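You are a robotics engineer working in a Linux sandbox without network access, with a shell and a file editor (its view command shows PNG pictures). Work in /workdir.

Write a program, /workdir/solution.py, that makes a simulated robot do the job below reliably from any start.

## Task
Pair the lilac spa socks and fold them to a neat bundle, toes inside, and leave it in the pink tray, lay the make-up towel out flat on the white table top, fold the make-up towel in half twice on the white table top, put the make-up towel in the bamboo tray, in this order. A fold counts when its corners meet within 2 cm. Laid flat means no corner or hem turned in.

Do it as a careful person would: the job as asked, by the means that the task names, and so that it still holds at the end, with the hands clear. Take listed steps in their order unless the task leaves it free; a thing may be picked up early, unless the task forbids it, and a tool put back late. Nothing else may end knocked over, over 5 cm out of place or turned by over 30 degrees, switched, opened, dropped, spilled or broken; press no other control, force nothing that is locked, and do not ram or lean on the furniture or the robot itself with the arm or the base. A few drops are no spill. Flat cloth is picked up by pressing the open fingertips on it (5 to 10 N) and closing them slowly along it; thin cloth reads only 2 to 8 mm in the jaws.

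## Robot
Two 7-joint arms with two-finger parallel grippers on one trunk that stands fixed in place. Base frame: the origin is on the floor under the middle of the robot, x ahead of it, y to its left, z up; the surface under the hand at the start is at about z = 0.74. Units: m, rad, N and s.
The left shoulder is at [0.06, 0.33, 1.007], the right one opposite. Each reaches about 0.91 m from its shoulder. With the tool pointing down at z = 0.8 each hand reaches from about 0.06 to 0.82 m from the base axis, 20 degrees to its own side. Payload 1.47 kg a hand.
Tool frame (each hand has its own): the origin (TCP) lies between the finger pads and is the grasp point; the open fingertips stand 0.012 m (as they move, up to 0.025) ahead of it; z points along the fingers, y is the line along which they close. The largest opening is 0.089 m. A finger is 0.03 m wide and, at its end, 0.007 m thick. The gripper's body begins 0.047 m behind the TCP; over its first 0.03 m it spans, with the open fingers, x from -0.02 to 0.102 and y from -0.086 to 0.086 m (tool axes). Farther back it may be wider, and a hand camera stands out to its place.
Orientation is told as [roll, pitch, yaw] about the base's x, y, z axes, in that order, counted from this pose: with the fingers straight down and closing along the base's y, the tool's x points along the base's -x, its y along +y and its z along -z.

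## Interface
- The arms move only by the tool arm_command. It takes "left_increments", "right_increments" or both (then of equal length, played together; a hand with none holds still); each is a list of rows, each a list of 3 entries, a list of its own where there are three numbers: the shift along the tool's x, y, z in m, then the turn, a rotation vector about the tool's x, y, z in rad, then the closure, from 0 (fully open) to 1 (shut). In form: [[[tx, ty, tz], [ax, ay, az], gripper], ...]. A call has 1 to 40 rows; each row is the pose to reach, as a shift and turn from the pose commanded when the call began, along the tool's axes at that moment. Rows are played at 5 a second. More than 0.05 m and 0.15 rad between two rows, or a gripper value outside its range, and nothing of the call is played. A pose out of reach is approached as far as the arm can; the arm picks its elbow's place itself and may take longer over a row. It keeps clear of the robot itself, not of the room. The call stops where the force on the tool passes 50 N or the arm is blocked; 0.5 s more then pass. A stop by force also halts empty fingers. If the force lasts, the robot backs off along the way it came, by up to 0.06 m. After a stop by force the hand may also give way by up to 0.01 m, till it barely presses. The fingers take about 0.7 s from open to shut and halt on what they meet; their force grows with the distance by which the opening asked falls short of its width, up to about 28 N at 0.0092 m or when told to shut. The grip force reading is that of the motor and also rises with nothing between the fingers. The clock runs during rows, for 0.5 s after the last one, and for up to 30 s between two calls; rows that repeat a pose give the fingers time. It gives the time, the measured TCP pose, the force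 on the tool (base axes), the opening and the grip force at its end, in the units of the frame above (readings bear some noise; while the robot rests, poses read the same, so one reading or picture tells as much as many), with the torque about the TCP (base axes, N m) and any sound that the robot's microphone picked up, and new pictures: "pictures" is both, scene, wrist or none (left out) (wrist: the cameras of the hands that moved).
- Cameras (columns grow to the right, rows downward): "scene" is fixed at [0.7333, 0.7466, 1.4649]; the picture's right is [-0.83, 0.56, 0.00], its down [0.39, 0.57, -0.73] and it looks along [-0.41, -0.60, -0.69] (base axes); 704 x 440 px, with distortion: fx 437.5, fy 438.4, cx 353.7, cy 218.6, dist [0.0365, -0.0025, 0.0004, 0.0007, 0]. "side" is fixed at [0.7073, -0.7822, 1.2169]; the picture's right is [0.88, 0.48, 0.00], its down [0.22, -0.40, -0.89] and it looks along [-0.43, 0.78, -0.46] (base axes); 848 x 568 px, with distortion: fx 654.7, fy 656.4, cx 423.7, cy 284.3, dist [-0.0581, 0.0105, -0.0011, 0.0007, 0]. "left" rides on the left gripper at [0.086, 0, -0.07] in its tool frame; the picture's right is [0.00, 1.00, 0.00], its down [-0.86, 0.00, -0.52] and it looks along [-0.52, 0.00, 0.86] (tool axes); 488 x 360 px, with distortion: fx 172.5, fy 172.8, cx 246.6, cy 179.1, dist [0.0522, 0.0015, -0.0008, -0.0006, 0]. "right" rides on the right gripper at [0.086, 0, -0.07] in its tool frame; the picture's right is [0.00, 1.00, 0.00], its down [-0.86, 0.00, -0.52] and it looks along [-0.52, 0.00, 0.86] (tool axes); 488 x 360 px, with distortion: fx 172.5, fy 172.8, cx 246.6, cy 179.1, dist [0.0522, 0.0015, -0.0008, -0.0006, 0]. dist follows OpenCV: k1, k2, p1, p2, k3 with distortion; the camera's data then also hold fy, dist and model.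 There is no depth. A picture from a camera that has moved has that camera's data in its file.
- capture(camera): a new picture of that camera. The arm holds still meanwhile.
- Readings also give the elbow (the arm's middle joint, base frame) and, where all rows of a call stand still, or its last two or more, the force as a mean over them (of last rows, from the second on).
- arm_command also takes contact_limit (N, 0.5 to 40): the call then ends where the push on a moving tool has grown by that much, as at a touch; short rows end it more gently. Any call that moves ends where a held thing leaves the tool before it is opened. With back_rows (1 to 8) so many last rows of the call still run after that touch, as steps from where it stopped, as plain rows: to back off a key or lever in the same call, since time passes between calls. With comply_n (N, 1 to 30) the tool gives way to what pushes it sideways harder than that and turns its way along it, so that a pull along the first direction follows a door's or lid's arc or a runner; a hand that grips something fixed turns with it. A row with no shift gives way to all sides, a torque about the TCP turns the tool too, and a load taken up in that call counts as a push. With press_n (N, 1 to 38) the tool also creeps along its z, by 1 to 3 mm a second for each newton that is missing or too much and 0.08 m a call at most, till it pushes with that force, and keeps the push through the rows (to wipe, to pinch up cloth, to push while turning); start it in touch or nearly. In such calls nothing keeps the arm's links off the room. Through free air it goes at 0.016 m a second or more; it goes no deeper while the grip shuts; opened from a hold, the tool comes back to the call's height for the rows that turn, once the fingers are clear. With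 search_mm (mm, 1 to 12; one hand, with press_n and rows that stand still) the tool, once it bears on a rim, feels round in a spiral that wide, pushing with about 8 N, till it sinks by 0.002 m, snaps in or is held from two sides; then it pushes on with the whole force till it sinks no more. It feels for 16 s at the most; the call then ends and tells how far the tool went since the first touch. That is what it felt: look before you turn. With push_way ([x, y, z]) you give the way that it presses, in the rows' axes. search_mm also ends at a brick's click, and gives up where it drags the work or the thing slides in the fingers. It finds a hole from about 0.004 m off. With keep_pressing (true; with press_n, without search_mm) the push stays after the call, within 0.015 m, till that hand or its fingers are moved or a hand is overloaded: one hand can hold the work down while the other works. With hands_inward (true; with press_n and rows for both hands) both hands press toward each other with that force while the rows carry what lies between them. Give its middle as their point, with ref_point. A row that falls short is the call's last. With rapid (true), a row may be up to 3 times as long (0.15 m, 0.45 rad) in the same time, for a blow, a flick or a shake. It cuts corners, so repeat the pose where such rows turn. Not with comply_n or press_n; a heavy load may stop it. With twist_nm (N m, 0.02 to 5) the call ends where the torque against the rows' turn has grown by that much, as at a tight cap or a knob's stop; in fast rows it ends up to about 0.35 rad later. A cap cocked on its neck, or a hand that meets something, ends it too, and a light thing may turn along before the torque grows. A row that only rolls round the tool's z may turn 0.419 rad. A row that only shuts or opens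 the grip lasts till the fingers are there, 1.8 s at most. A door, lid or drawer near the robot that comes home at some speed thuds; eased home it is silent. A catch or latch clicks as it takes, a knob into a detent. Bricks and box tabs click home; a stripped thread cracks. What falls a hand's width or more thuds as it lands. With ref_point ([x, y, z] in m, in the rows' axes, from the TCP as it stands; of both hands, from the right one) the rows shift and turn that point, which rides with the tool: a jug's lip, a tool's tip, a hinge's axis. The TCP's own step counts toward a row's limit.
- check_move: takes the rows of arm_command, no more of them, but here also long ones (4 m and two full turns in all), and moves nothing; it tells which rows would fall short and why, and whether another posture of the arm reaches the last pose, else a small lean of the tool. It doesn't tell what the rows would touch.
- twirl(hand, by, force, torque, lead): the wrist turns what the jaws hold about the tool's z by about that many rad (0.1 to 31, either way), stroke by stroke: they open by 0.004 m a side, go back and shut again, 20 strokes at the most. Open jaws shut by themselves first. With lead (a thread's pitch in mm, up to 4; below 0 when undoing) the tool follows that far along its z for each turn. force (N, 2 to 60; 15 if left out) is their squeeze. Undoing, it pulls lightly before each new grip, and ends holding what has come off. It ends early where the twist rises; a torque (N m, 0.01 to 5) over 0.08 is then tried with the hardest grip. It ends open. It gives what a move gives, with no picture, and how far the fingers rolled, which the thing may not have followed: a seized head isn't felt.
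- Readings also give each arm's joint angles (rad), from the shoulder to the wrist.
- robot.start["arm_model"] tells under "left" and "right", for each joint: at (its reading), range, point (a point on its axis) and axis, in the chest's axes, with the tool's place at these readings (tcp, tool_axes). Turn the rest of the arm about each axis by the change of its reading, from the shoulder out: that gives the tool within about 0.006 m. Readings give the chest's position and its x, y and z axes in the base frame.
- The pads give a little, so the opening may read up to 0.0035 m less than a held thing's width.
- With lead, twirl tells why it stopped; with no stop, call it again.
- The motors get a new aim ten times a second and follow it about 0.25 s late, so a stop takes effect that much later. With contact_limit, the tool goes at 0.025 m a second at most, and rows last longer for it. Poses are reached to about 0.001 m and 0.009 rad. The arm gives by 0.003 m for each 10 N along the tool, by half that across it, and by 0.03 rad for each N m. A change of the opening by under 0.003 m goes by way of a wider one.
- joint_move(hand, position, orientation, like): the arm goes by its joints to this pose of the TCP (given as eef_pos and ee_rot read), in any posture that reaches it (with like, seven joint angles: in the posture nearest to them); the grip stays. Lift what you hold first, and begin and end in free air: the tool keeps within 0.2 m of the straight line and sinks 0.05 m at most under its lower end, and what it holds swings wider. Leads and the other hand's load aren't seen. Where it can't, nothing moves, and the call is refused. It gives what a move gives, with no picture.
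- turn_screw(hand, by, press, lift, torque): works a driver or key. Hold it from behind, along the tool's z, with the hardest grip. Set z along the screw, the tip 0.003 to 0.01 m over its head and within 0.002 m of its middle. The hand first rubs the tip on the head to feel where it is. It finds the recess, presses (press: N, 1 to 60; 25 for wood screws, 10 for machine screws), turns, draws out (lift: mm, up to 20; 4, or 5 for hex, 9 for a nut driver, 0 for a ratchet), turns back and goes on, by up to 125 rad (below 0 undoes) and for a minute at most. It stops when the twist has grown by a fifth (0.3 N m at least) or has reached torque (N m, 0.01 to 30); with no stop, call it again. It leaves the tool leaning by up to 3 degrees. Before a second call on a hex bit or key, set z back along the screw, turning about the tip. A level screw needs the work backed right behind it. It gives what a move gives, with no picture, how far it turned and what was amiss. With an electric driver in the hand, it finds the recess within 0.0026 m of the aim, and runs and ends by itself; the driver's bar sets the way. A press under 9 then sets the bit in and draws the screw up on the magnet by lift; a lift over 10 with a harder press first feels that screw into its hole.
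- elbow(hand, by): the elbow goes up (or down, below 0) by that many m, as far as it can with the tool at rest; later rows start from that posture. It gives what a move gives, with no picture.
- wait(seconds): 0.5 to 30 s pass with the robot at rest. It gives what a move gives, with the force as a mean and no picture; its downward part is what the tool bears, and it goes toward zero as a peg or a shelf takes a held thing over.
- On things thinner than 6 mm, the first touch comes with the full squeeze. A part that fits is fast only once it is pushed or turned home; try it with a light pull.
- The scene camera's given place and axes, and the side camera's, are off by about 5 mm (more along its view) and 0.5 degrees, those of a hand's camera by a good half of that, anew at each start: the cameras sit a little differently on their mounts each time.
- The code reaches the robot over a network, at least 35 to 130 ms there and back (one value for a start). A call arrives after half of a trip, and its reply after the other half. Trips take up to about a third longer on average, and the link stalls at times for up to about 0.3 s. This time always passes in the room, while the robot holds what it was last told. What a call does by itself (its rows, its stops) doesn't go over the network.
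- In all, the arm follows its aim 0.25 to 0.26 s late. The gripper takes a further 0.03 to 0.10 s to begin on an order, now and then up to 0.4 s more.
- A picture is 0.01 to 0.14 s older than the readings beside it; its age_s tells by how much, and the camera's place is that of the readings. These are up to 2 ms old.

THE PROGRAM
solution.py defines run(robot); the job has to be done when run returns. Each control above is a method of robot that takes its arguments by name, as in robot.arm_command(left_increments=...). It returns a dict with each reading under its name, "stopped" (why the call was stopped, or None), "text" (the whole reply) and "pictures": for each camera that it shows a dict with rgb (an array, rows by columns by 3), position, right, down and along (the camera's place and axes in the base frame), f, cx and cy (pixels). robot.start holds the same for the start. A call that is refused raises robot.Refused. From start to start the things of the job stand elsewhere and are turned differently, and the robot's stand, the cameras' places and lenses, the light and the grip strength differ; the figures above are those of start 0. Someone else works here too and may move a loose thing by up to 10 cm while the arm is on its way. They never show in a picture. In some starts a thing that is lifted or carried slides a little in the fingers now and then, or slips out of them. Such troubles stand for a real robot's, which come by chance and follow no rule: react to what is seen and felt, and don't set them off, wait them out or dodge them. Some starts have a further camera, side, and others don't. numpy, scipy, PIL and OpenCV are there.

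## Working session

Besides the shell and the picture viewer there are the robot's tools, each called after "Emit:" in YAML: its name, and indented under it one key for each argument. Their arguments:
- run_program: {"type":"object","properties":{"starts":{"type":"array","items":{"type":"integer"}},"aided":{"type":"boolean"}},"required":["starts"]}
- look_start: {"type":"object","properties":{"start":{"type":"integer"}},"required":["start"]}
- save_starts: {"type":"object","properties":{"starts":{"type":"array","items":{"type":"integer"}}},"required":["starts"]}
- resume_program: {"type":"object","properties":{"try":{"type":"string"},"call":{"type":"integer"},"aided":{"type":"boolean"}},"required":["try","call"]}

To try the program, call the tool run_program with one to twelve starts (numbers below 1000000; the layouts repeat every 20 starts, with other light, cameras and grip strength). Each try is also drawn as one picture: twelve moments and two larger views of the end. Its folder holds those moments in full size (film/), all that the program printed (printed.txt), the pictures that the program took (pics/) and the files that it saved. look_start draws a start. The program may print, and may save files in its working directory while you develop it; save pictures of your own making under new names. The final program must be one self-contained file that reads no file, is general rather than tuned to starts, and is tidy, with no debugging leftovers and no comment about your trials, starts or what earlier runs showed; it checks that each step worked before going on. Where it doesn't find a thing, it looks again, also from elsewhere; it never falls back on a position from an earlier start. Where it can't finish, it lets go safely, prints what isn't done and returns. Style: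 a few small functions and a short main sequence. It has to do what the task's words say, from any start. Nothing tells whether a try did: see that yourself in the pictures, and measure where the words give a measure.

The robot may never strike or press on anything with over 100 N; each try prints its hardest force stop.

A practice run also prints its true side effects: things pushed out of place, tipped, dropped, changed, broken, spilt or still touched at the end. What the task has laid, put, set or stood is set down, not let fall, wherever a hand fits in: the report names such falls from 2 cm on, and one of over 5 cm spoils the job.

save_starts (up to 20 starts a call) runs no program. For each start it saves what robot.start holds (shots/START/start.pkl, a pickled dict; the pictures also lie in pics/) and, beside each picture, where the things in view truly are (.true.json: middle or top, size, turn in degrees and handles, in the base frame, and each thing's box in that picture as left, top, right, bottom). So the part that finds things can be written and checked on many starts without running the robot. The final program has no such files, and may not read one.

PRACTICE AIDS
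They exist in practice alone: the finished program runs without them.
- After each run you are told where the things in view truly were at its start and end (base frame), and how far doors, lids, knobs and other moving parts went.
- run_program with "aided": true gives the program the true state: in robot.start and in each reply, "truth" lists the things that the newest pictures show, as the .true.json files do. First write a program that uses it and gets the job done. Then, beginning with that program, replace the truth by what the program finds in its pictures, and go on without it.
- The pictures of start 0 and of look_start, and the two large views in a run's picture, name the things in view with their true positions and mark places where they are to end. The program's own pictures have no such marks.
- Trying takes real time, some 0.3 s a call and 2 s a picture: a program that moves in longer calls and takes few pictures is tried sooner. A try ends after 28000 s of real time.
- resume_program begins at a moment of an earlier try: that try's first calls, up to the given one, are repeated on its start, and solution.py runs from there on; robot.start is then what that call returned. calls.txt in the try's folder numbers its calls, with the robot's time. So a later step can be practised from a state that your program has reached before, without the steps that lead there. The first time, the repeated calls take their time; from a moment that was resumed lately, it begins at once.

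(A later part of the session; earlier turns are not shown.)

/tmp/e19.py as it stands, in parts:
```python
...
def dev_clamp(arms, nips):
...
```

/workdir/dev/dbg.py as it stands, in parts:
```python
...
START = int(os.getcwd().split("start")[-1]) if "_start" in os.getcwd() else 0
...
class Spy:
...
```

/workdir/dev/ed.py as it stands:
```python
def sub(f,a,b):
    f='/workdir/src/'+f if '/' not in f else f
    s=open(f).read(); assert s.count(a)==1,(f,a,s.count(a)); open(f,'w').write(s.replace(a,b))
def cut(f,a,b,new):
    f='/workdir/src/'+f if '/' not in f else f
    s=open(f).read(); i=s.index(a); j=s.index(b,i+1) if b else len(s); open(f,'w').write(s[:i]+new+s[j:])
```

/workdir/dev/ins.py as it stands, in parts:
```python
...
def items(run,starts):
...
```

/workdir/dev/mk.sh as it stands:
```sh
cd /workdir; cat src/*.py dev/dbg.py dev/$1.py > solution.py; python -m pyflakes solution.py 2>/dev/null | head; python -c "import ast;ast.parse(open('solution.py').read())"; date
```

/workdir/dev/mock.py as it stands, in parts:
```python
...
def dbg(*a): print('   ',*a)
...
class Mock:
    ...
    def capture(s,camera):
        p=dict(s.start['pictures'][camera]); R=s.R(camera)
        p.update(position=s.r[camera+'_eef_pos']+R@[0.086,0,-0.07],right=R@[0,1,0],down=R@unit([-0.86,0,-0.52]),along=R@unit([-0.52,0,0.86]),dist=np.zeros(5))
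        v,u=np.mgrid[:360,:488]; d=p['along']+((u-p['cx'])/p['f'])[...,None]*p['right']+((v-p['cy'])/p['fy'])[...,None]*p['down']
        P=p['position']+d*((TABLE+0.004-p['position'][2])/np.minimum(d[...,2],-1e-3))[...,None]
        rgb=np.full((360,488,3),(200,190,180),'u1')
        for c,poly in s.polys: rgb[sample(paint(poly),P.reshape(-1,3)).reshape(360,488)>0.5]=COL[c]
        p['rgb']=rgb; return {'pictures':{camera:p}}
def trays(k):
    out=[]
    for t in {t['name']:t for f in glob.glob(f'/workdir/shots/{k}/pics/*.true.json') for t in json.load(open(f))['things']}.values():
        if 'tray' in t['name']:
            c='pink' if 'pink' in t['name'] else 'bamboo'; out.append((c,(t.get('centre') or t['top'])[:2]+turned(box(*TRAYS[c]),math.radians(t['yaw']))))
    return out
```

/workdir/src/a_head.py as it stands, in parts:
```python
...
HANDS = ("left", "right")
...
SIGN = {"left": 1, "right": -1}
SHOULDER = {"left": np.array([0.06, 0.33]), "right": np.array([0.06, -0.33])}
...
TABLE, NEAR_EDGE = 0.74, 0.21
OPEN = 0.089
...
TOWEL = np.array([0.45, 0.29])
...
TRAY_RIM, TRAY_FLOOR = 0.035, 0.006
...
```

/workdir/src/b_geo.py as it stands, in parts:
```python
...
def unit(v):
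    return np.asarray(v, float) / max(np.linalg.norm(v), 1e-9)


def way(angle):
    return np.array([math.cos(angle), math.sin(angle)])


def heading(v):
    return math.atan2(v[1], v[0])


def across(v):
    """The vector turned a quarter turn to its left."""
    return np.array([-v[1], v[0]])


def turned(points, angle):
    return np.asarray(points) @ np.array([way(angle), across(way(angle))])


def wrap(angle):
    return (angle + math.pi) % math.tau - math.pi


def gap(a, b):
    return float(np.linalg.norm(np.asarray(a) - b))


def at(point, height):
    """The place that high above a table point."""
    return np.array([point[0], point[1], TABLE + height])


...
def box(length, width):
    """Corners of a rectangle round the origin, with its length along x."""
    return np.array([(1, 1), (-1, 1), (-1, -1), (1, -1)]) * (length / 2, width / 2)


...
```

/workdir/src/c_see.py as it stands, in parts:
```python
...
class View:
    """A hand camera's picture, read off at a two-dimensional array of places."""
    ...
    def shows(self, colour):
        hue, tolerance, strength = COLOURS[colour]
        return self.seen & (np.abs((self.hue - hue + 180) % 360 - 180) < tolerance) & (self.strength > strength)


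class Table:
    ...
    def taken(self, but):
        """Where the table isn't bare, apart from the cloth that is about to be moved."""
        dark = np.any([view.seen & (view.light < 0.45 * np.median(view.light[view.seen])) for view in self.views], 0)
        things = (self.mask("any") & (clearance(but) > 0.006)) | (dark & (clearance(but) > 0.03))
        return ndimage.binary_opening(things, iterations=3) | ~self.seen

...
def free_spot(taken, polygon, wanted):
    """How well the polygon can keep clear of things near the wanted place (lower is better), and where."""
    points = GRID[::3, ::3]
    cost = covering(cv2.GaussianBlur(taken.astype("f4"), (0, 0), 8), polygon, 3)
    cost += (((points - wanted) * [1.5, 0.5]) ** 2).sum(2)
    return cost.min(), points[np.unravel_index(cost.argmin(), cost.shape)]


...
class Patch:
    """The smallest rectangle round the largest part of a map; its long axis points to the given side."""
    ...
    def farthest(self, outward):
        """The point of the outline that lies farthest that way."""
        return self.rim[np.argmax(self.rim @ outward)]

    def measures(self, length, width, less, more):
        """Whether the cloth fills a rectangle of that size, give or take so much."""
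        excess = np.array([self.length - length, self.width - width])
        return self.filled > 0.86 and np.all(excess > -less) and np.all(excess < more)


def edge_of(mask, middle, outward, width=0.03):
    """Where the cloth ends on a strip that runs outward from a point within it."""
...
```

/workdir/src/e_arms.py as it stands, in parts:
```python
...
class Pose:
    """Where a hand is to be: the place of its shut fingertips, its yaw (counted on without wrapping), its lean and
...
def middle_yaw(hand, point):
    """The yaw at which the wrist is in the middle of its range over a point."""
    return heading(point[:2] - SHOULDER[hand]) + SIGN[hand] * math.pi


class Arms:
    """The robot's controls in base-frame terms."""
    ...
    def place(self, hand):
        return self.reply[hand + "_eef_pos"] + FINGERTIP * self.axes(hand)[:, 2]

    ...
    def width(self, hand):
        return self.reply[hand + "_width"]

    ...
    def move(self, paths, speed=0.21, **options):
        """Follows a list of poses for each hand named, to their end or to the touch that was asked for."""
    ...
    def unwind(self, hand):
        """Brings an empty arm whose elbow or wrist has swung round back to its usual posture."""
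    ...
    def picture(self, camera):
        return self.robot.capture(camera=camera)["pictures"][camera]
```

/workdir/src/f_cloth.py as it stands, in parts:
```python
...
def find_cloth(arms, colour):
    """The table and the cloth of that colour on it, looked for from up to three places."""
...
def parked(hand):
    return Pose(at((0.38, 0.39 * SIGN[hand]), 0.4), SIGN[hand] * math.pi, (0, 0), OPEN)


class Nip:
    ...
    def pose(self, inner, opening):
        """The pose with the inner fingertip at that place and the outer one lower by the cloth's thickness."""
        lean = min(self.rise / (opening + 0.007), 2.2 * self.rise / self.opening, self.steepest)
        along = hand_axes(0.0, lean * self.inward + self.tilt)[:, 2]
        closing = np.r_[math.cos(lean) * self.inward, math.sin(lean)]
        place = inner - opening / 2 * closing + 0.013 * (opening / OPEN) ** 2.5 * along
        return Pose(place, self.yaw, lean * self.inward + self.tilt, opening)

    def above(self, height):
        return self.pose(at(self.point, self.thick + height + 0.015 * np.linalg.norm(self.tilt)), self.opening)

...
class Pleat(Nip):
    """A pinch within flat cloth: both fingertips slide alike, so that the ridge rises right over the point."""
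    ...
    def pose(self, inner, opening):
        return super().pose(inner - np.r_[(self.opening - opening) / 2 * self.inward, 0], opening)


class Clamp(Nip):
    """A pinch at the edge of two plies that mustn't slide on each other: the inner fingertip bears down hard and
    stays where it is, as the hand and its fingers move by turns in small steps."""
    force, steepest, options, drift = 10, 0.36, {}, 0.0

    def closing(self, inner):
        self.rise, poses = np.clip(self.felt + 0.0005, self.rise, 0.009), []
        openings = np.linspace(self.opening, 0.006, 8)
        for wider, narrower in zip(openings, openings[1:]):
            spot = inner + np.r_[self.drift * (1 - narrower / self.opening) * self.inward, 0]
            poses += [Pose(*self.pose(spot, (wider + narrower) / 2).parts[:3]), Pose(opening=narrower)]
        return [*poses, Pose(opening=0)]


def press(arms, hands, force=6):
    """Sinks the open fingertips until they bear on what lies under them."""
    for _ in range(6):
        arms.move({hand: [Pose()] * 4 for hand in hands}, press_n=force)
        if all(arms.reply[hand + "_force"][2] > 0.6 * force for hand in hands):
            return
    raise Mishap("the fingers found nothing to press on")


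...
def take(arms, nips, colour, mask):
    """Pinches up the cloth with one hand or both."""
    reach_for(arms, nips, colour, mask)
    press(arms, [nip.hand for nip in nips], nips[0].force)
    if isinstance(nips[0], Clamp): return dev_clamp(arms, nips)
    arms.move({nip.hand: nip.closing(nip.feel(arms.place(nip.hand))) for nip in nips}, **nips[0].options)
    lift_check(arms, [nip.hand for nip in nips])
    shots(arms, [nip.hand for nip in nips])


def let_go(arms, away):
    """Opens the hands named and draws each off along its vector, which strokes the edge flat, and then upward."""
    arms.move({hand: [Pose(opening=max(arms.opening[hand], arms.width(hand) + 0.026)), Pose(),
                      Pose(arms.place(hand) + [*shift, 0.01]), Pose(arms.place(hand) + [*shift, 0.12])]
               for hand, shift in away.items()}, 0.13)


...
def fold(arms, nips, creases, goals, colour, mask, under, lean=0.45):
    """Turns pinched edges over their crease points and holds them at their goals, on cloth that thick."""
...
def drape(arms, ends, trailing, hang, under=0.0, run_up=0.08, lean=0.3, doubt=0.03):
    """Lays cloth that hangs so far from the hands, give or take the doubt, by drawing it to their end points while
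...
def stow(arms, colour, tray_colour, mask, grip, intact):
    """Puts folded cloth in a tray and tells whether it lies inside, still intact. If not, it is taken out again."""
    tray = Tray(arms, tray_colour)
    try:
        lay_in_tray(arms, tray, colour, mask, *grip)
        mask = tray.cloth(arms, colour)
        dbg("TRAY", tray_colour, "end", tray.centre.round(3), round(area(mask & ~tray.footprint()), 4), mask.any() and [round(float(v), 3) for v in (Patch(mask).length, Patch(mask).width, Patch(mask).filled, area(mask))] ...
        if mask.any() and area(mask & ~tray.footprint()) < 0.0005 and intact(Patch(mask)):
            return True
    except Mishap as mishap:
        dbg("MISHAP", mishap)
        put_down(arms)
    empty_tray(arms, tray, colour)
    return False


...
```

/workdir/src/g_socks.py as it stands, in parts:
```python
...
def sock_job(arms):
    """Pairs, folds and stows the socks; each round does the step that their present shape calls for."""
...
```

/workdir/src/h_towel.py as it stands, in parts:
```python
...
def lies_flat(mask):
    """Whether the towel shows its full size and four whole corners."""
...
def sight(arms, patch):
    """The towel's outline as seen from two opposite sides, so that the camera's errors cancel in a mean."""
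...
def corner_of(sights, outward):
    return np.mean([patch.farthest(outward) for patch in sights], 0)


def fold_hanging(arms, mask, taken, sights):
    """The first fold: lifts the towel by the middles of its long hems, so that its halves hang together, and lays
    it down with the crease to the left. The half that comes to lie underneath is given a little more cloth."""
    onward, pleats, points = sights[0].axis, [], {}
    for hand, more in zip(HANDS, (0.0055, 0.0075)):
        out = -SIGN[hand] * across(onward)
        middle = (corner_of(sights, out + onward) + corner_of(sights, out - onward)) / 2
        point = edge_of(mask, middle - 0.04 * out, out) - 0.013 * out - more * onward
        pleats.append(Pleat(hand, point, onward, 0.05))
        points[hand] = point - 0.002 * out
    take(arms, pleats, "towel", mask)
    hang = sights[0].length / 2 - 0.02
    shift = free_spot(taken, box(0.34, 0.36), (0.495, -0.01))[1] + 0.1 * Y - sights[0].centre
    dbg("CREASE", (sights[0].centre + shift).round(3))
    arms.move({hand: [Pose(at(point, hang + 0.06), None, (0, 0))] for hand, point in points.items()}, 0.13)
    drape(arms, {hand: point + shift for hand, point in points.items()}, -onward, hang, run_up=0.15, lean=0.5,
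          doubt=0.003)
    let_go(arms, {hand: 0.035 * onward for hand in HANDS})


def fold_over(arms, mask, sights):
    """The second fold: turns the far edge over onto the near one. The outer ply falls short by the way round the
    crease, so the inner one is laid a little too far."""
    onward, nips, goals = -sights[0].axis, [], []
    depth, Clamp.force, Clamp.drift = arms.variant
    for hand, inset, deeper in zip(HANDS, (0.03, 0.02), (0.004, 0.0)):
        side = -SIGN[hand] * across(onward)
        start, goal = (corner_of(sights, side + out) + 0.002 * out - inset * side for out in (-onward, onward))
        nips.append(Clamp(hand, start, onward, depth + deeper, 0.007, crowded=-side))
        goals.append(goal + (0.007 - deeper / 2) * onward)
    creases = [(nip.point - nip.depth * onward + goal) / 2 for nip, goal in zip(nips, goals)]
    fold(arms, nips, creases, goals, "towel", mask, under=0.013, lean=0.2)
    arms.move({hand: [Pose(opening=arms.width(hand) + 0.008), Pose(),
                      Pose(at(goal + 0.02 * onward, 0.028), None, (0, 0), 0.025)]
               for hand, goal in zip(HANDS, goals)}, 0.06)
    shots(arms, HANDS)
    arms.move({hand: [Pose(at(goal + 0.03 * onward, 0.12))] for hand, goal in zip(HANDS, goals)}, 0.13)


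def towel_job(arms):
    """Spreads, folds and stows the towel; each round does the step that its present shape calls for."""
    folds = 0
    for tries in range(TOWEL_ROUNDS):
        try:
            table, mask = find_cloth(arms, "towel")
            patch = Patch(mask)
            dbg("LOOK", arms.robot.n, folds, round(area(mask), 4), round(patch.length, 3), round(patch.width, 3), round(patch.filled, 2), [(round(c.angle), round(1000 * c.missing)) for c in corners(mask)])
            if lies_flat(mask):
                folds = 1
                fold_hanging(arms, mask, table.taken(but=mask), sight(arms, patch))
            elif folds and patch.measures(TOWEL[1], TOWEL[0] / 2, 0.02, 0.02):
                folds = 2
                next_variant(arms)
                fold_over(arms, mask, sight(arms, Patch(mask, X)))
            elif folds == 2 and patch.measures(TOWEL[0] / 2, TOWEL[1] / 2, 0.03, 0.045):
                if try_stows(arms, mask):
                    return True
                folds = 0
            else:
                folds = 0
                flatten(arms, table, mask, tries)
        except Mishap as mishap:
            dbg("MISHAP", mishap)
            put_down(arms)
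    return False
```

```bash
cd /workdir && mkdir -p old/src9 && cp src/* old/src9/ && cp dev/var.py old/src9/ && python - <<'E'
exec(open('dev/ed.py').read())
sub('f_cloth.py','''    force, steepest, options, drift = 10, 0.36, {}, 0.0
''','''    force, steepest, options = 10, 0.36, {}
''')
cut('f_cloth.py','            spot = inner + np.r_[self.drift','\n\ndef press(','''            spot = inner + np.r_[0.005 * (1 - narrower / self.opening) * self.inward, 0]
            poses += [Pose(*self.pose(spot, (wider + narrower) / 2).parts[:3]), Pose(opening=narrower)]
        return [*poses[:-1], Pose(opening=0), Pose()]
''')
sub('f_cloth.py','''    if isinstance(nips[0], Clamp): return dev_clamp(arms, nips)
''','')
sub('f_cloth.py','''        lay_in_tray(arms, tray, colour, mask, *grip)
''','''        inward = lay_in_tray(arms, tray, colour, mask, *grip)
''')
sub('f_cloth.py','intact(Patch(mask)):','intact(Patch(mask, across(inward))):')
cut('h_towel.py','def fold_hanging','def towel_job','''def fold_hanging(arms, mask, taken, sights):
    """The first fold: lifts the towel by the middles of its long hems, so that its halves hang together, and lays
    it down with the crease to the left. The pleats are pinched askew, which sets the lower half a little farther
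    off: it has the longer way round the second crease."""
    onward, skew, pleats, points = sights[0].axis, next_variant(arms), [], {}
    for hand in HANDS:
        out = -SIGN[hand] * across(onward)
        middle = (corner_of(sights, out + onward) + corner_of(sights, out - onward)) / 2
        point = edge_of(mask, middle - 0.04 * out, out) - 0.015 * out - 0.003 * onward
        pleats.append(Pleat(hand, point, turned(onward, skew), 0.05))
        points[hand] = point - 0.002 * out
    take(arms, pleats, "towel", mask)
    hang = sights[0].length / 2 - 0.02
    shift = free_spot(taken, box(0.34, 0.36), (0.495, -0.01))[1] + 0.1 * Y - sights[0].centre
    dbg("CREASE", (sights[0].centre + shift).round(3))
    arms.move({pleat.hand: [Pose(at(points[pleat.hand], hang + 0.06), pleat.yaw - skew, (0, 0))] for pleat in pleats}, 0.13)
    drape(arms, {hand: point + shift for hand, point in points.items()}, -onward, hang, run_up=0.15, lean=0.5,
          doubt=0.003)
    let_go(arms, {hand: 0.035 * onward for hand in HANDS})


def fold_over(arms, mask, sights):
    """The second fold: turns the far edge over onto the near one. The outer ply falls short by the way round the
    crease, so the inner one is laid a little too far."""
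    onward, nips, goals = -sights[0].axis, [], []
    for hand, inset, beyond in zip(HANDS, (0.03, 0.02), (0.006, 0.01)):
        side = -SIGN[hand] * across(onward)
        start, goal = (corner_of(sights, side + out) + 0.002 * out - inset * side for out in (-onward, onward))
        depth = np.clip(0.023 + 0.7 * (gap(start, goal) - TOWEL[1] - 0.006), 0.026 if hand == "left" else 0.023, 0.034)
        dbg("SIDE", hand, round(gap(start, goal), 4), round(depth, 4))
        nips.append(Clamp(hand, start, onward, depth, 0.007, crowded=-side))
        goals.append(goal + beyond * onward)
    creases = [(nip.point - nip.depth * onward + goal) / 2 for nip, goal in zip(nips, goals)]
    fold(arms, nips, creases, goals, "towel", mask, under=0.013, lean=0.2)
    arms.move({hand: [Pose(opening=arms.width(hand) + 0.008), Pose(),
                      Pose(at(goal + 0.02 * onward, 0.028), None, (0, 0), 0.025)]
               for hand, goal in zip(HANDS, goals)}, 0.06)
    arms.move({hand: [Pose(at(goal + 0.03 * onward, 0.12))] for hand, goal in zip(HANDS, goals)}, 0.13)


def ply_steps(pic, corner, ways, height):
    """How far the top ply's edges lie inside the outline at a corner, along the two ways into the cloth. An edge
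    shows as a step from shade to light."""
    places = corner + np.moveaxis(np.mgrid[-0.04:0.1:0.001, -0.04:0.1:0.001], 0, -1) @ ways
    view = View(pic, np.dstack([places, np.full(places.shape[:2], TABLE + height)]))
    cloth, shade, steps = ndimage.binary_opening(view.shows("towel"), iterations=2), np.log(view.light + 1), []
    for inside, light in ((cloth, shade), (cloth.T, shade.T)):
        rise = ndimage.gaussian_filter(light, (1.3, 3), order=(1, 0))
        edges = (rise > 0.018) & (rise == ndimage.maximum_filter1d(rise, 5, 0))
        first = inside.any(0).argmax() + (max(steps[0], 15) + 8 if steps else 18)
        depths = [np.flatnonzero(line[rim:rim + 55]).max(initial=0) for line, rim in zip(edges.T, inside.argmax(0))]
        near, far = (int(np.median(depths[start:start + 15] or [55])) for start in (first, first + 25))
        steps.append(max(near, far - 6))
    return np.array(steps) / 1000


def corners_apart(arms, pack, floor=0.0):
    """How far apart the four corners of the twice folded towel lie, seen from close above. The pack's axis points
    away from them."""
    if not pack.measures(*TOWEL / 2, 0.025, 0.025):
        return math.inf
    ways = np.array([-across(pack.axis), pack.axis])
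    corner = pack.farthest(-ways.sum(0))
    aim = corner - 0.012 * ways.sum(0)
    out = unit(aim - SHOULDER["left"])
    arms.move({"left": [Pose(at(aim - 0.054 * out, 0.12), middle_yaw("left", aim), 0.3 * out, OPEN), Pose()],
               "right": [parked("right"), Pose()]})
    steps = ply_steps(arms.picture("left"), corner, ways, floor + 0.015)
    dbg("STEPS", [steps.tolist(), pack.centre.round(4).tolist(), corner.round(4).tolist(), ways[0].round(3).tolist(), floor])
    return math.hypot(*steps)


''')
cut('h_towel.py','            elif folds and patch.measures','            else:\n                folds = 0\n                flatten','''            elif folds and patch.measures(TOWEL[1], TOWEL[0] / 2, 0.02, np.array([0.032, 0.018])):
                folds = 2
                fold_over(arms, mask, sight(arms, Patch(mask, X)))
            elif folds == 2 and dev_good(arms, patch):
                folds = 0
                if stow(arms, "towel", "bamboo", mask, (-across(patch.axis), 0.012, 0.07), lambda pack: corners_apart(arms, pack, TRAY_FLOOR) < 9e9 or True):
                    return True
''')
E
cp dev/var.py old/var019.py
cat > dev/var.py <<'E'

SKEWS = [0.18, 0.26, 0.34]

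def next_variant(arms):
    arms.k += 1
    dbg("FOLD", SKEWS[arms.k % 3])
    return SKEWS[arms.k % 3]

def dev_good(arms, patch):
    import time
    apart = corners_apart(arms, patch)
    if apart < 1:
        inward = -across(patch.axis); diag = unit(inward + across(inward)); point = patch.farthest(-diag)
        middle = middle_yaw("left", point); yaw = middle + np.clip(wrap(heading(diag) - middle), -2.6, 2.6)
        arms.move({"left": [Pose(at(point - 0.02 * way(yaw), 0.08), yaw, 0.25 * way(yaw)), Pose()]})
        arms.picture("left")
        dbg("DIAG")
        arms.move({"left": [Pose(at(point, 0.18), None, (0, 0))]}, 0.24)
        arms.unwind("left")
    return apart < 0.03 and time.time() - arms.robot.t0 > CAP - 1500

def run(robot):
    try:
        arms = Arms(Spy(robot))
        arms.k = START
        print(sock_job(arms))
        dbg("VARIANT")
        print(towel_job(arms))
    except SystemExit_:
        print("capped")
    except Exception:
        dbg(traceback.format_exc()); raise
E
cat > dev/t_mock.py <<'E'
exec(open('/workdir/dev/mock.py').read())
CAP=4000
class SystemExit_(Exception): pass
exec(open('/workdir/dev/var.py').read())
def setup(polys,k=0):
    m=Mock(k,len(sys.argv)>1); m.polys=trays(k)+polys; A=Arms(m); A.k=A.j=1; return (m,A)+find_cloth(A,polys[0][0])
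for ang in (1.5,1.65):
    tw=np.array([0.5,-0.14])+turned(box(0.45,0.29),ang)
    m,A,T,mask=setup([('towel',tw)]); p=Patch(mask)
    print(lies_flat(mask))
    fold_hanging(A,mask,T.taken(but=mask),sight(A,p)); print(m.t, A.place('left'), A.place('right'),A.yaw)
for c,a in (((0.495,-0.03),1.5),((0.52,-0.06),1.65),((0.47,0.0),1.6)):
    print('--',c)
    m,A,T,mask=setup([('towel',np.array(c)+turned(box(0.228,0.305),a))])
    fold_over(A,mask,sight(A,Patch(mask,X))); print(m.t, A.place('left'), A.place('right'), A.yaw, m.q)
for k in (0,3,2,14):
    print('--',k)
    m,A,T,mask=setup([('towel',np.array([0.42,-0.03])+turned(box(0.225,0.15),1.55))],k); A.j=k
    real=lay_in_tray
    def lay_in_tray(arms,tray,*a,real=real):
        r=real(arms,tray,*a); m.polys=trays(k)+[('towel',tray.centre+turned(box(0.225,0.15),heading(tray.axis)))]; return r
    patch=Patch(mask); print(dev_good(A,patch))
    print(stow(A,'towel','bamboo',mask,(-across(patch.axis),0.012,0.07),lambda pack: corners_apart(A,pack,TRAY_FLOOR)<1), m.capture('left')['pictures']['left']['position'])
    lay_in_tray=real
    print(m.t)
E
time python dev/t_mock.py ik 2>&1 | cut -c1-200
```

```text
    FLAT? [0.289 0.289 0.445 0.446]
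True
    SIGHT [[0.4533, 0.2921, 0.9942], [0.4535, 0.2922, 0.9938]]
    FOLD 0.34
    UNMOVED left 0.0015
    UNMOVED right 0.0015
    THICK 0.0018 0.0 [0.1  0.03]
    THICK 0.0031 0.0 [-0. -0.]
    CREASE [0.496 0.086]
40.199999999999996 [0.62643678 0.10872483 0.87      ] [0.36640085 0.12708059 0.87      ] {'left': np.float64(3.070292108041211), 'right': np.float64(-3.2128931991383753)}
    FLAT? [0.287 0.288 0.447 0.447]
True
    SIGHT [[0.4529, 0.2925, 0.9963], [0.4532, 0.2925, 0.9949]]
    FOLD 0.34
    UNMOVED left 0.0011
    UNMOVED right 0.0019
    THICK 0.0032 0.0 [-0. -0.]
    THICK 0.0031 0.0 [-0. -0.]
    CREASE [0.496 0.086]
39.8 [0.6214661  0.12942698 0.87      ] [0.36158293 0.10724819 0.87      ] {'left': np.float64(3.2215265515364107), 'right': np.float64(-3.061658755643175)}
-- (0.495, -0.03)
    SIGHT [[0.3096, 0.23, 0.9954], [0.3098, 0.2301, 0.9932]]
    SIDE left 0.3071 0.0307
    SIDE right 0.3095 0.0324
    UNMOVED left -0.0008
    UNMOVED right -0.0006
    THICK 0.0032 0.007 [-0. -0.]
    THICK 0.0034 0.007 [-0. -0.]
36.0 [0.31300322 0.06703306 0.86      ] [ 0.29438146 -0.10841715  0.86      ] {'left': np.float64(4.635976443371936), 'right': np.float64(-4.782316903434517)} {'left': array([ 0.64194878, -0.23764048,
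        0.83620025,  2.25906543]), 'right': array([ 0.51218276, -0.40105813,  0.24651381,  2.67452779,  0.12591852,
        0.86107452,  2.29819404])}
-- (0.52, -0.06)
    SIGHT [[0.3095, 0.2307, 0.9962], [0.3091, 0.2315, 0.9968]]
    SIDE left 0.3072 0.0308
    SIDE right 0.3069 0.0307
    UNMOVED left -0.0007
    UNMOVED right -0.0006
    THICK 0.0032 0.007 [ 0. -0.]
    THICK 0.0031 0.007 [ 0. -0.]
35.6 [0.32499075 0.00748311 0.86      ] [ 0.33616218 -0.1696411   0.86      ] {'left': np.float64(4.795344554360199), 'right': np.float64(-4.628581436316308)} {'left': array([ 0.65455312, -0.06240283,
        0.8403617 ,  2.52228864]), 'right': array([ 0.47621774, -0.40280475,  0.05043905,  2.68595235,  0.02612437,
        0.85808324,  1.99248065])}
-- (0.47, 0.0)
    SIGHT [[0.3101, 0.2324, 0.9906], [0.3098, 0.231, 0.9961]]
    SIDE left 0.3093 0.0323
    SIDE right 0.3102 0.033
    UNMOVED left -0.0007
    UNMOVED right -0.0006
    THICK 0.0034 0.007 [ 0. -0.]
    THICK 0.0034 0.007 [ 0. -0.]
35.6 [0.27758877 0.07813476 0.86      ] [ 0.27771602 -0.09859377  0.86      ] {'left': np.float64(4.74020011256407), 'right': np.float64(-4.684892950021148)} {'left': array([ 0.57572954, -0.36431752, 
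        0.85461324,  2.35226443]), 'right': array([ 0.58296906, -0.41927786,  0.2347749 ,  2.68944035,  0.12474768,
        0.8649713 ,  2.26013561])}
-- 0
    STEPS [[0.0, 0.0], [0.4198, -0.0308], [0.3427, -0.1379], [0.999, -0.032], 0.0]
    DIAG
False
    TRAY bamboo 1.11 [0.56  0.364] 90
    UNMOVED left -0.0019
    THICK 0.0125 0.012 [0. 0.]
    BARE 0.0032
    TRAY bamboo 0.92 [0.556 0.348] 90
    BARE 0.0063
    TRAY bamboo 0.55 [0.56  0.368] 90
    TRAY bamboo end [0.56  0.368] 0.0 [0.216, 0.146, 1.006, 0.032]
    STEPS [[0.0, 0.0], [0.5551, 0.348], [0.4851, 0.2425], [1.0, -0.0], 0.006]
True [0.47314685 0.2305278  0.9761717 ]
45.599999999999994
-- 3
    STEPS [[0.0, 0.0], [0.4198, -0.0308], [0.3427, -0.1379], [0.999, -0.032], 0.0]
    DIAG
False
    TRAY bamboo 1.09 [0.608 0.364] 90
    UNMOVED left -0.0019
    THICK 0.0125 0.012 [0. 0.]
    BARE 0.0038
    TRAY bamboo 0.91 [0.604 0.348] 90
    BARE 0.0068
    TRAY bamboo 0.55 [0.612 0.368] 90
    TRAY bamboo end [0.612 0.368] 0.0 [0.216, 0.146, 1.008, 0.032]
    STEPS [[0.0, 0.0], [0.6032, 0.348], [0.5338, 0.241], [1.0, -0.0], 0.006]
True [0.52189467 0.22899292 0.9761717 ]
45.8
-- 2
    STEPS [[0.0, 0.0], [0.4198, -0.0308], [0.3427, -0.1379], [0.999, -0.032], 0.0]
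    DIAG
False
    TRAY bamboo 1.0 [0.82  0.564] 110
    UNMOVED left -0.0019
    THICK 0.0125 0.012 [0. 0.]
    BARE 0.0063
    TRAY bamboo 0.92 [0.836 0.556] 110
    BARE 0.0055
    TRAY bamboo 0.56 [0.836 0.58 ] 110
    TRAY bamboo end [0.836 0.58 ] 0.0 [0.219, 0.146, 0.999, 0.032]
    STEPS [[0.0, 0.0], [0.8348, 0.556], [0.8034, 0.4304], [0.944, 0.33], 0.006]
True [0.7961405  0.41515538 0.9761717 ]
47.8
-- 14
    STEPS [[0.0, 0.0], [0.4198, -0.0308], [0.3427, -0.1379], [0.999, -0.032], 0.0]
    DIAG
False
    TRAY bamboo 0.99 [0.696 0.636] 94
    UNMOVED left -0.0019
    THICK 0.0125 0.012 [0. 0.]
    BARE 0.0048
    TRAY bamboo 0.87 [0.7   0.632] 94
    BARE 0.0047
    TRAY bamboo 0.52 [0.704 0.652] 95
    TRAY bamboo end [0.704 0.652] 0.0 [0.218, 0.146, 1.002, 0.032]
    STEPS [[0.0, 0.0], [0.699, 0.6318], [0.6367, 0.5188], [0.997, 0.082], 0.006]
True [0.62580675 0.50587318 0.9761717 ]
48.599999999999994
real	2m40.886s
user	2m36.436s
sys	0m1.533s
```

```bash
cd /workdir && sh dev/mk.sh var
```

```text
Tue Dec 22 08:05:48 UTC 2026
```

Emit:
run_program:
  starts: [180,181,182,183,186,189,190,192,194,195,197,199]
  aided: true

```text
start 180: the program ran to its end; ended at 690 s after 400 calls; force stops 0; side effects: none; picture: runs/020_start180/film.png
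truly, at the start (base frame, m): pink tray top [0.316, 0.382, 0.746], turned -83.0 degrees; lilac spa sock middle [0.583, -0.013, 0.743]; lilac spa sock middle [0.325, 0.016, 0.743]; make-up towel middle [0.328, -0.29, 0.761]; white table top top [0.584, -0.1, 0.74], turned -90.0 degrees; bamboo tray top [0.569, 0.375, 0.746], turned -90.0 degrees; bamboo tray middle [0.569, 0.375, 0.757], turned -90.0 degrees; pink tray middle [0.316, 0.382, 0.757], turned -83.0 degrees; folded blue t-shirt middle [0.388, -0.584, 0.769], turned -89.0 degrees
truly, at the end (base frame, m): pink tray top [0.316, 0.382, 0.746], turned -83.0 degrees; lilac spa sock middle [0.326, 0.384, 0.759]; lilac spa sock middle [0.32, 0.383, 0.758]; make-up towel middle [0.587, 0.373, 0.76]; white table top top [0.584, -0.1, 0.74], turned -90.0 degrees; bamboo tray top [0.569, 0.375, 0.746], turned -90.0 degrees; pink tray middle [0.316, 0.382, 0.757], turned -83.0 degrees; bamboo tray middle [0.569, 0.375, 0.757], turned -90.0 degrees; folded blue t-shirt middle [0.388, -0.584, 0.769], turned -89.0 degrees
True
True

start 181: the program ran to its end; ended at 777 s after 422 calls; force stops 0; side effects: none; picture: runs/020_start181/film.png
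truly, at the start (base frame, m): pink tray top [0.357, 0.403, 0.746], turned -109.0 degrees; lilac spa sock middle [0.535, 0.038, 0.743]; lilac spa sock middle [0.373, 0.011, 0.743]; make-up towel middle [0.355, -0.297, 0.761]; white table top top [0.584, -0.1, 0.74], turned -90.0 degrees; bamboo tray top [0.772, 0.425, 0.746], turned -84.0 degrees; pink tray middle [0.357, 0.403, 0.757], turned -109.0 degrees
truly, at the end (base frame, m): pink tray top [0.357, 0.403, 0.746], turned -109.0 degrees; lilac spa sock middle [0.363, 0.405, 0.761]; lilac spa sock middle [0.364, 0.402, 0.76]; make-up towel middle [0.447, -0.065, 0.756]; white table top top [0.584, -0.1, 0.74], turned -90.0 degrees; bamboo tray top [0.772, 0.425, 0.746], turned -84.0 degrees
True
capped

start 182: the program ran to its end; ended at 725 s after 402 calls; force stops 0; side effects: none; picture: runs/020_start182/film.png
truly, at the start (base frame, m): pink tray top [0.41, 0.383, 0.746], turned -92.0 degrees; lilac spa sock middle [0.633, 0.057, 0.743]; lilac spa sock middle [0.376, 0.061, 0.743]; make-up towel middle [0.399, -0.264, 0.761]; white table top top [0.634, -0.05, 0.74], turned -90.0 degrees; bamboo tray top [0.836, 0.583, 0.746], turned 107.0 degrees; pink tray middle [0.41, 0.383, 0.757], turned -92.0 degrees; folded blue t-shirt middle [0.438, -0.534, 0.769], turned -89.0 degrees; folded grey t-shirt middle [0.455, -0.529, 0.749], turned -91.0 degrees
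truly, at the end (base frame, m): pink tray top [0.41, 0.383, 0.746], turned -92.0 degrees; lilac spa sock middle [0.403, 0.382, 0.76]; lilac spa sock middle [0.412, 0.378, 0.759]; make-up towel middle [0.849, 0.579, 0.76]; white table top top [0.634, -0.05, 0.74], turned -90.0 degrees; bamboo tray top [0.836, 0.583, 0.746], turned 107.0 degrees; bamboo tray middle [0.836, 0.583, 0.757], turned 107.0 degrees; pink tray middle [0.41, 0.383, 0.757], turned -92.0 degrees; folded blue t-shirt middle [0.438, -0.534, 0.769], turned -89.0 degrees; folded grey t-shirt middle [0.455, -0.529, 0.749], turned -91.0 degrees
True
True

start 183: the program ran to its end; ended at 790 s after 443 calls; force stops 0; side effects: spa towel is still touched; picture: runs/020_start183/film.png
truly, at the start (base frame, m): pink tray top [0.361, 0.381, 0.746], turned -85.0 degrees; lilac spa sock middle [0.424, 0.012, 0.743]; lilac spa sock middle [0.634, 0.017, 0.743]; make-up towel middle [0.44, -0.282, 0.762]; white table top top [0.634, -0.1, 0.74], turned -90.0 degrees; bamboo tray top [0.619, 0.375, 0.746], turned -90.0 degrees; pink tray middle [0.361, 0.381, 0.757], turned -85.0 degrees; bamboo tray middle [0.619, 0.375, 0.757], turned -90.0 degrees; folded blue t-shirt middle [0.438, -0.584, 0.769], turned -89.0 degrees; folded grey t-shirt middle [0.455, -0.579, 0.749], turned -91.0 degrees
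truly, at the end (base frame, m): pink tray top [0.361, 0.381, 0.746], turned -85.0 degrees; lilac spa sock middle [0.364, 0.381, 0.761]; lilac spa sock middle [0.366, 0.38, 0.76]; make-up towel middle [0.43, -0.055, 1.186]; white table top top [0.634, -0.1, 0.74], turned -90.0 degrees; bamboo tray top [0.619, 0.375, 0.746], turned -90.0 degrees
True
capped

start 186: the program ran to its end; ended at 537 s after 323 calls; force stops 0; side effects: none; picture: runs/020_start186/film.png
truly, at the start (base frame, m): pink tray top [0.354, 0.369, 0.746], turned -76.0 degrees; lilac spa sock middle [0.583, 0.002, 0.743]; lilac spa sock middle [0.325, 0.031, 0.743]; make-up towel middle [0.367, -0.295, 0.761]; white table top top [0.584, -0.1, 0.74], turned -90.0 degrees; bamboo tray top [0.797, 0.491, 0.746], turned -117.0 degrees; green t-shirt middle [0.712, -0.541, 0.785]; pink tray middle [0.354, 0.369, 0.757], turned -76.0 degrees; folded blue t-shirt middle [0.388, -0.584, 0.769], turned -89.0 degrees; folded grey t-shirt middle [0.405, -0.579, 0.749], turned -91.0 degrees
truly, at the end (base frame, m): pink tray top [0.354, 0.369, 0.746], turned -76.0 degrees; lilac spa sock middle [0.35, 0.355, 0.761]; lilac spa sock middle [0.359, 0.361, 0.76]; make-up towel middle [0.802, 0.478, 0.759]; white table top top [0.584, -0.1, 0.74], turned -90.0 degrees; bamboo tray top [0.797, 0.491, 0.746], turned -117.0 degrees; bamboo tray middle [0.797, 0.491, 0.757], turned -117.0 degrees; pink tray middle [0.354, 0.369, 0.757], turned -76.0 degrees; folded blue t-shirt middle [0.388, -0.584, 0.769], turned -89.0 degrees
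True
True

start 189: the program ran to its end; ended at 731 s after 448 calls; force stops 0; side effects: none; picture: runs/020_start189/film.png
truly, at the start (base frame, m): pink tray top [0.319, 0.4, 0.746], turned -87.0 degrees; lilac spa sock middle [0.324, 0.077, 0.743]; lilac spa sock middle [0.583, 0.076, 0.743]; make-up towel middle [0.347, -0.238, 0.762]; white table top top [0.584, -0.05, 0.74], turned -90.0 degrees; bamboo tray top [0.569, 0.425, 0.746], turned -90.0 degrees; pink tray middle [0.319, 0.4, 0.757], turned -87.0 degrees; bamboo tray middle [0.569, 0.425, 0.757], turned -90.0 degrees
truly, at the end (base frame, m): pink tray top [0.319, 0.4, 0.746], turned -87.0 degrees; lilac spa sock middle [0.306, 0.392, 0.762]; lilac spa sock middle [0.325, 0.405, 0.76]; make-up towel middle [0.581, 0.427, 0.763]; white table top top [0.584, -0.05, 0.74], turned -90.0 degrees; bamboo tray top [0.569, 0.425, 0.746], turned -90.0 degrees; pink tray middle [0.319, 0.4, 0.757], turned -87.0 degrees; bamboo tray middle [0.569, 0.425, 0.757], turned -90.0 degrees; folded blue t-shirt middle [0.388, -0.534, 0.769], turned -89.0 degrees; folded grey t-shirt middle [0.405, -0.529, 0.749], turned -91.0 degrees
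True
True

start 190: the program ran to its end; ended at 802 s after 456 calls; force stops 0; side effects: spa towel is still touched; picture: runs/020_start190/film.png
truly, at the start (base frame, m): pink tray top [0.35, 0.438, 0.746], turned -88.0 degrees; lilac spa sock middle [0.341, 0.145, 0.743]; lilac spa sock middle [0.585, 0.098, 0.743]; make-up towel middle [0.422, -0.197, 0.762]; white table top top [0.634, 0.0, 0.74], turned -90.0 degrees; bamboo tray top [0.619, 0.475, 0.746], turned -90.0 degrees; pink tray middle [0.35, 0.438, 0.757], turned -88.0 degrees; folded blue t-shirt middle [0.438, -0.484, 0.769], turned -89.0 degrees; folded grey t-shirt middle [0.455, -0.479, 0.749], turned -91.0 degrees; bamboo tray middle [0.619, 0.475, 0.757], turned -90.0 degrees
truly, at the end (base frame, m): pink tray top [0.35, 0.438, 0.746], turned -88.0 degrees; lilac spa sock middle [0.35, 0.436, 0.764]; lilac spa sock middle [0.362, 0.443, 0.761]; make-up towel middle [0.434, -0.054, 1.23]; white table top top [0.634, 0.0, 0.74], turned -90.0 degrees; bamboo tray top [0.619, 0.475, 0.746], turned -90.0 degrees; bamboo tray middle [0.619, 0.475, 0.757], turned -90.0 degrees; pink tray middle [0.35, 0.438, 0.757], turned -88.0 degrees
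True
capped

start 192: the program ran to its end; ended at 693 s after 401 calls; force stops 0; side effects: none; picture: runs/020_start192/film.png
truly, at the start (base frame, m): pink tray top [0.35, 0.409, 0.746], turned -90.0 degrees; lilac spa sock middle [0.424, 0.085, 0.743]; lilac spa sock middle [0.633, 0.06, 0.743]; make-up towel middle [0.413, -0.216, 0.761]; white table top top [0.634, -0.05, 0.74], turned -90.0 degrees; bamboo tray top [0.625, 0.433, 0.746], turned -92.0 degrees; folded blue t-shirt middle [0.438, -0.534, 0.769], turned -89.0 degrees; pink tray middle [0.35, 0.409, 0.757], turned -90.0 degrees; folded grey t-shirt middle [0.455, -0.529, 0.749], turned -91.0 degrees
truly, at the end (base frame, m): pink tray top [0.35, 0.409, 0.746], turned -90.0 degrees; lilac spa sock middle [0.35, 0.413, 0.758]; lilac spa sock middle [0.355, 0.415, 0.76]; make-up towel middle [0.644, 0.431, 0.76]; white table top top [0.634, -0.05, 0.74], turned -90.0 degrees; bamboo tray top [0.625, 0.433, 0.746], turned -92.0 degrees; pink tray middle [0.35, 0.409, 0.757], turned -90.0 degrees; bamboo tray middle [0.625, 0.433, 0.757], turned -92.0 degrees; folded blue t-shirt middle [0.438, -0.534, 0.769], turned -89.0 degrees; folded grey t-shirt middle [0.455, -0.529, 0.749], turned -91.0 degrees
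True
True

start 194: the program ran to its end; ended at 814 s after 462 calls; force stops 0; side effects: spa towel is still touched; picture: runs/020_start194/film.png
truly, at the start (base frame, m): pink tray top [0.34, 0.474, 0.746], turned -106.0 degrees; lilac spa sock middle [0.283, 0.133, 0.743]; lilac spa sock middle [0.559, 0.155, 0.743]; make-up towel middle [0.373, -0.199, 0.762]; white table top top [0.584, 0.0, 0.74], turned -90.0 degrees; bamboo tray top [0.704, 0.654, 0.746], turned -81.0 degrees; pink tray middle [0.34, 0.474, 0.757], turned -106.0 degrees
truly, at the end (base frame, m): pink tray top [0.34, 0.474, 0.746], turned -106.0 degrees; lilac spa sock middle [0.342, 0.471, 0.759]; lilac spa sock middle [0.345, 0.47, 0.761]; make-up towel middle [0.7, 0.656, 0.885]; white table top top [0.584, 0.0, 0.74], turned -90.0 degrees; bamboo tray top [0.704, 0.654, 0.746], turned -81.0 degrees; bamboo tray middle [0.704, 0.654, 0.757], turned -81.0 degrees; folded blue t-shirt middle [0.388, -0.484, 0.769], turned -89.0 degrees; folded grey t-shirt middle [0.405, -0.479, 0.749], turned -91.0 degrees; pink tray middle [0.34, 0.474, 0.757], turned -106.0 degrees
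True
capped

start 195: the program ran to its end; ended at 820 s after 460 calls; force stops 0; side effects: spa towel is still touched; picture: runs/020_start195/film.png
truly, at the start (base frame, m): pink tray top [0.32, 0.311, 0.746], turned -92.0 degrees; lilac spa sock middle [0.534, -0.043, 0.742]; lilac spa sock middle [0.574, 0.002, 0.744]; make-up towel middle [0.315, -0.356, 0.761]; white table top top [0.584, -0.15, 0.74], turned -90.0 degrees; bamboo tray top [0.764, 0.478, 0.746], turned -105.0 degrees; pink tray middle [0.32, 0.311, 0.757], turned -92.0 degrees; folded blue t-shirt middle [0.388, -0.634, 0.769], turned -89.0 degrees; folded grey t-shirt middle [0.405, -0.629, 0.749], turned -91.0 degrees
truly, at the end (base frame, m): lilac spa sock middle [0.299, 0.326, 0.764]; lilac spa sock middle [0.297, 0.326, 0.763]; make-up towel middle [0.78, -0.115, 0.946]; white table top top [0.584, -0.15, 0.74], turned -90.0 degrees; bamboo tray top [0.764, 0.478, 0.746], turned -105.0 degrees; green t-shirt middle [0.712, -0.59, 0.785]
True
capped

start 197: the program ran to its end; ended at 585 s after 337 calls; force stops 0; side effects: none; picture: runs/020_start197/film.png
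truly, at the start (base frame, m): pink tray top [0.384, 0.408, 0.746], turned -78.0 degrees; lilac spa sock middle [0.534, 0.021, 0.743]; lilac spa sock middle [0.325, 0.04, 0.743]; make-up towel middle [0.37, -0.287, 0.761]; white table top top [0.584, -0.1, 0.74], turned -90.0 degrees; bamboo tray top [0.781, 0.485, 0.746], turned -16.0 degrees; pink tray middle [0.384, 0.408, 0.757], turned -78.0 degrees
truly, at the end (base frame, m): pink tray top [0.384, 0.408, 0.746], turned -78.0 degrees; lilac spa sock middle [0.384, 0.417, 0.76]; lilac spa sock middle [0.384, 0.413, 0.759]; make-up towel middle [0.784, 0.496, 0.761]; white table top top [0.584, -0.1, 0.74], turned -90.0 degrees; bamboo tray top [0.781, 0.485, 0.746], turned -16.0 degrees; bamboo tray middle [0.781, 0.485, 0.757], turned -16.0 degrees; pink tray middle [0.384, 0.408, 0.757], turned -78.0 degrees; folded blue t-shirt middle [0.388, -0.584, 0.769], turned -89.0 degrees
True
True

start 199: the program ran to its end; ended at 524 s after 316 calls; force stops 0; side effects: none; picture: runs/020_start199/film.png
truly, at the start (base frame, m): pink tray top [0.452, 0.338, 0.746], turned -124.0 degrees; lilac spa sock middle [0.584, -0.031, 0.743]; lilac spa sock middle [0.423, -0.034, 0.743]; make-up towel middle [0.38, -0.348, 0.762]; white table top top [0.634, -0.15, 0.74], turned -90.0 degrees; bamboo tray top [0.813, 0.493, 0.746], turned 33.0 degrees; pink tray middle [0.452, 0.338, 0.757], turned -124.0 degrees; folded blue t-shirt middle [0.438, -0.634, 0.769], turned -89.0 degrees; folded grey t-shirt middle [0.455, -0.629, 0.749], turned -91.0 degrees
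truly, at the end (base frame, m): pink tray top [0.452, 0.338, 0.746], turned -124.0 degrees; lilac spa sock middle [0.451, 0.342, 0.761]; lilac spa sock middle [0.451, 0.34, 0.759]; make-up towel middle [0.823, 0.482, 0.76]; white table top top [0.634, -0.15, 0.74], turned -90.0 degrees; bamboo tray top [0.813, 0.493, 0.746], turned 33.0 degrees; bamboo tray middle [0.813, 0.493, 0.757], turned 33.0 degrees; pink tray middle [0.452, 0.338, 0.757], turned -124.0 degrees
True
True
```

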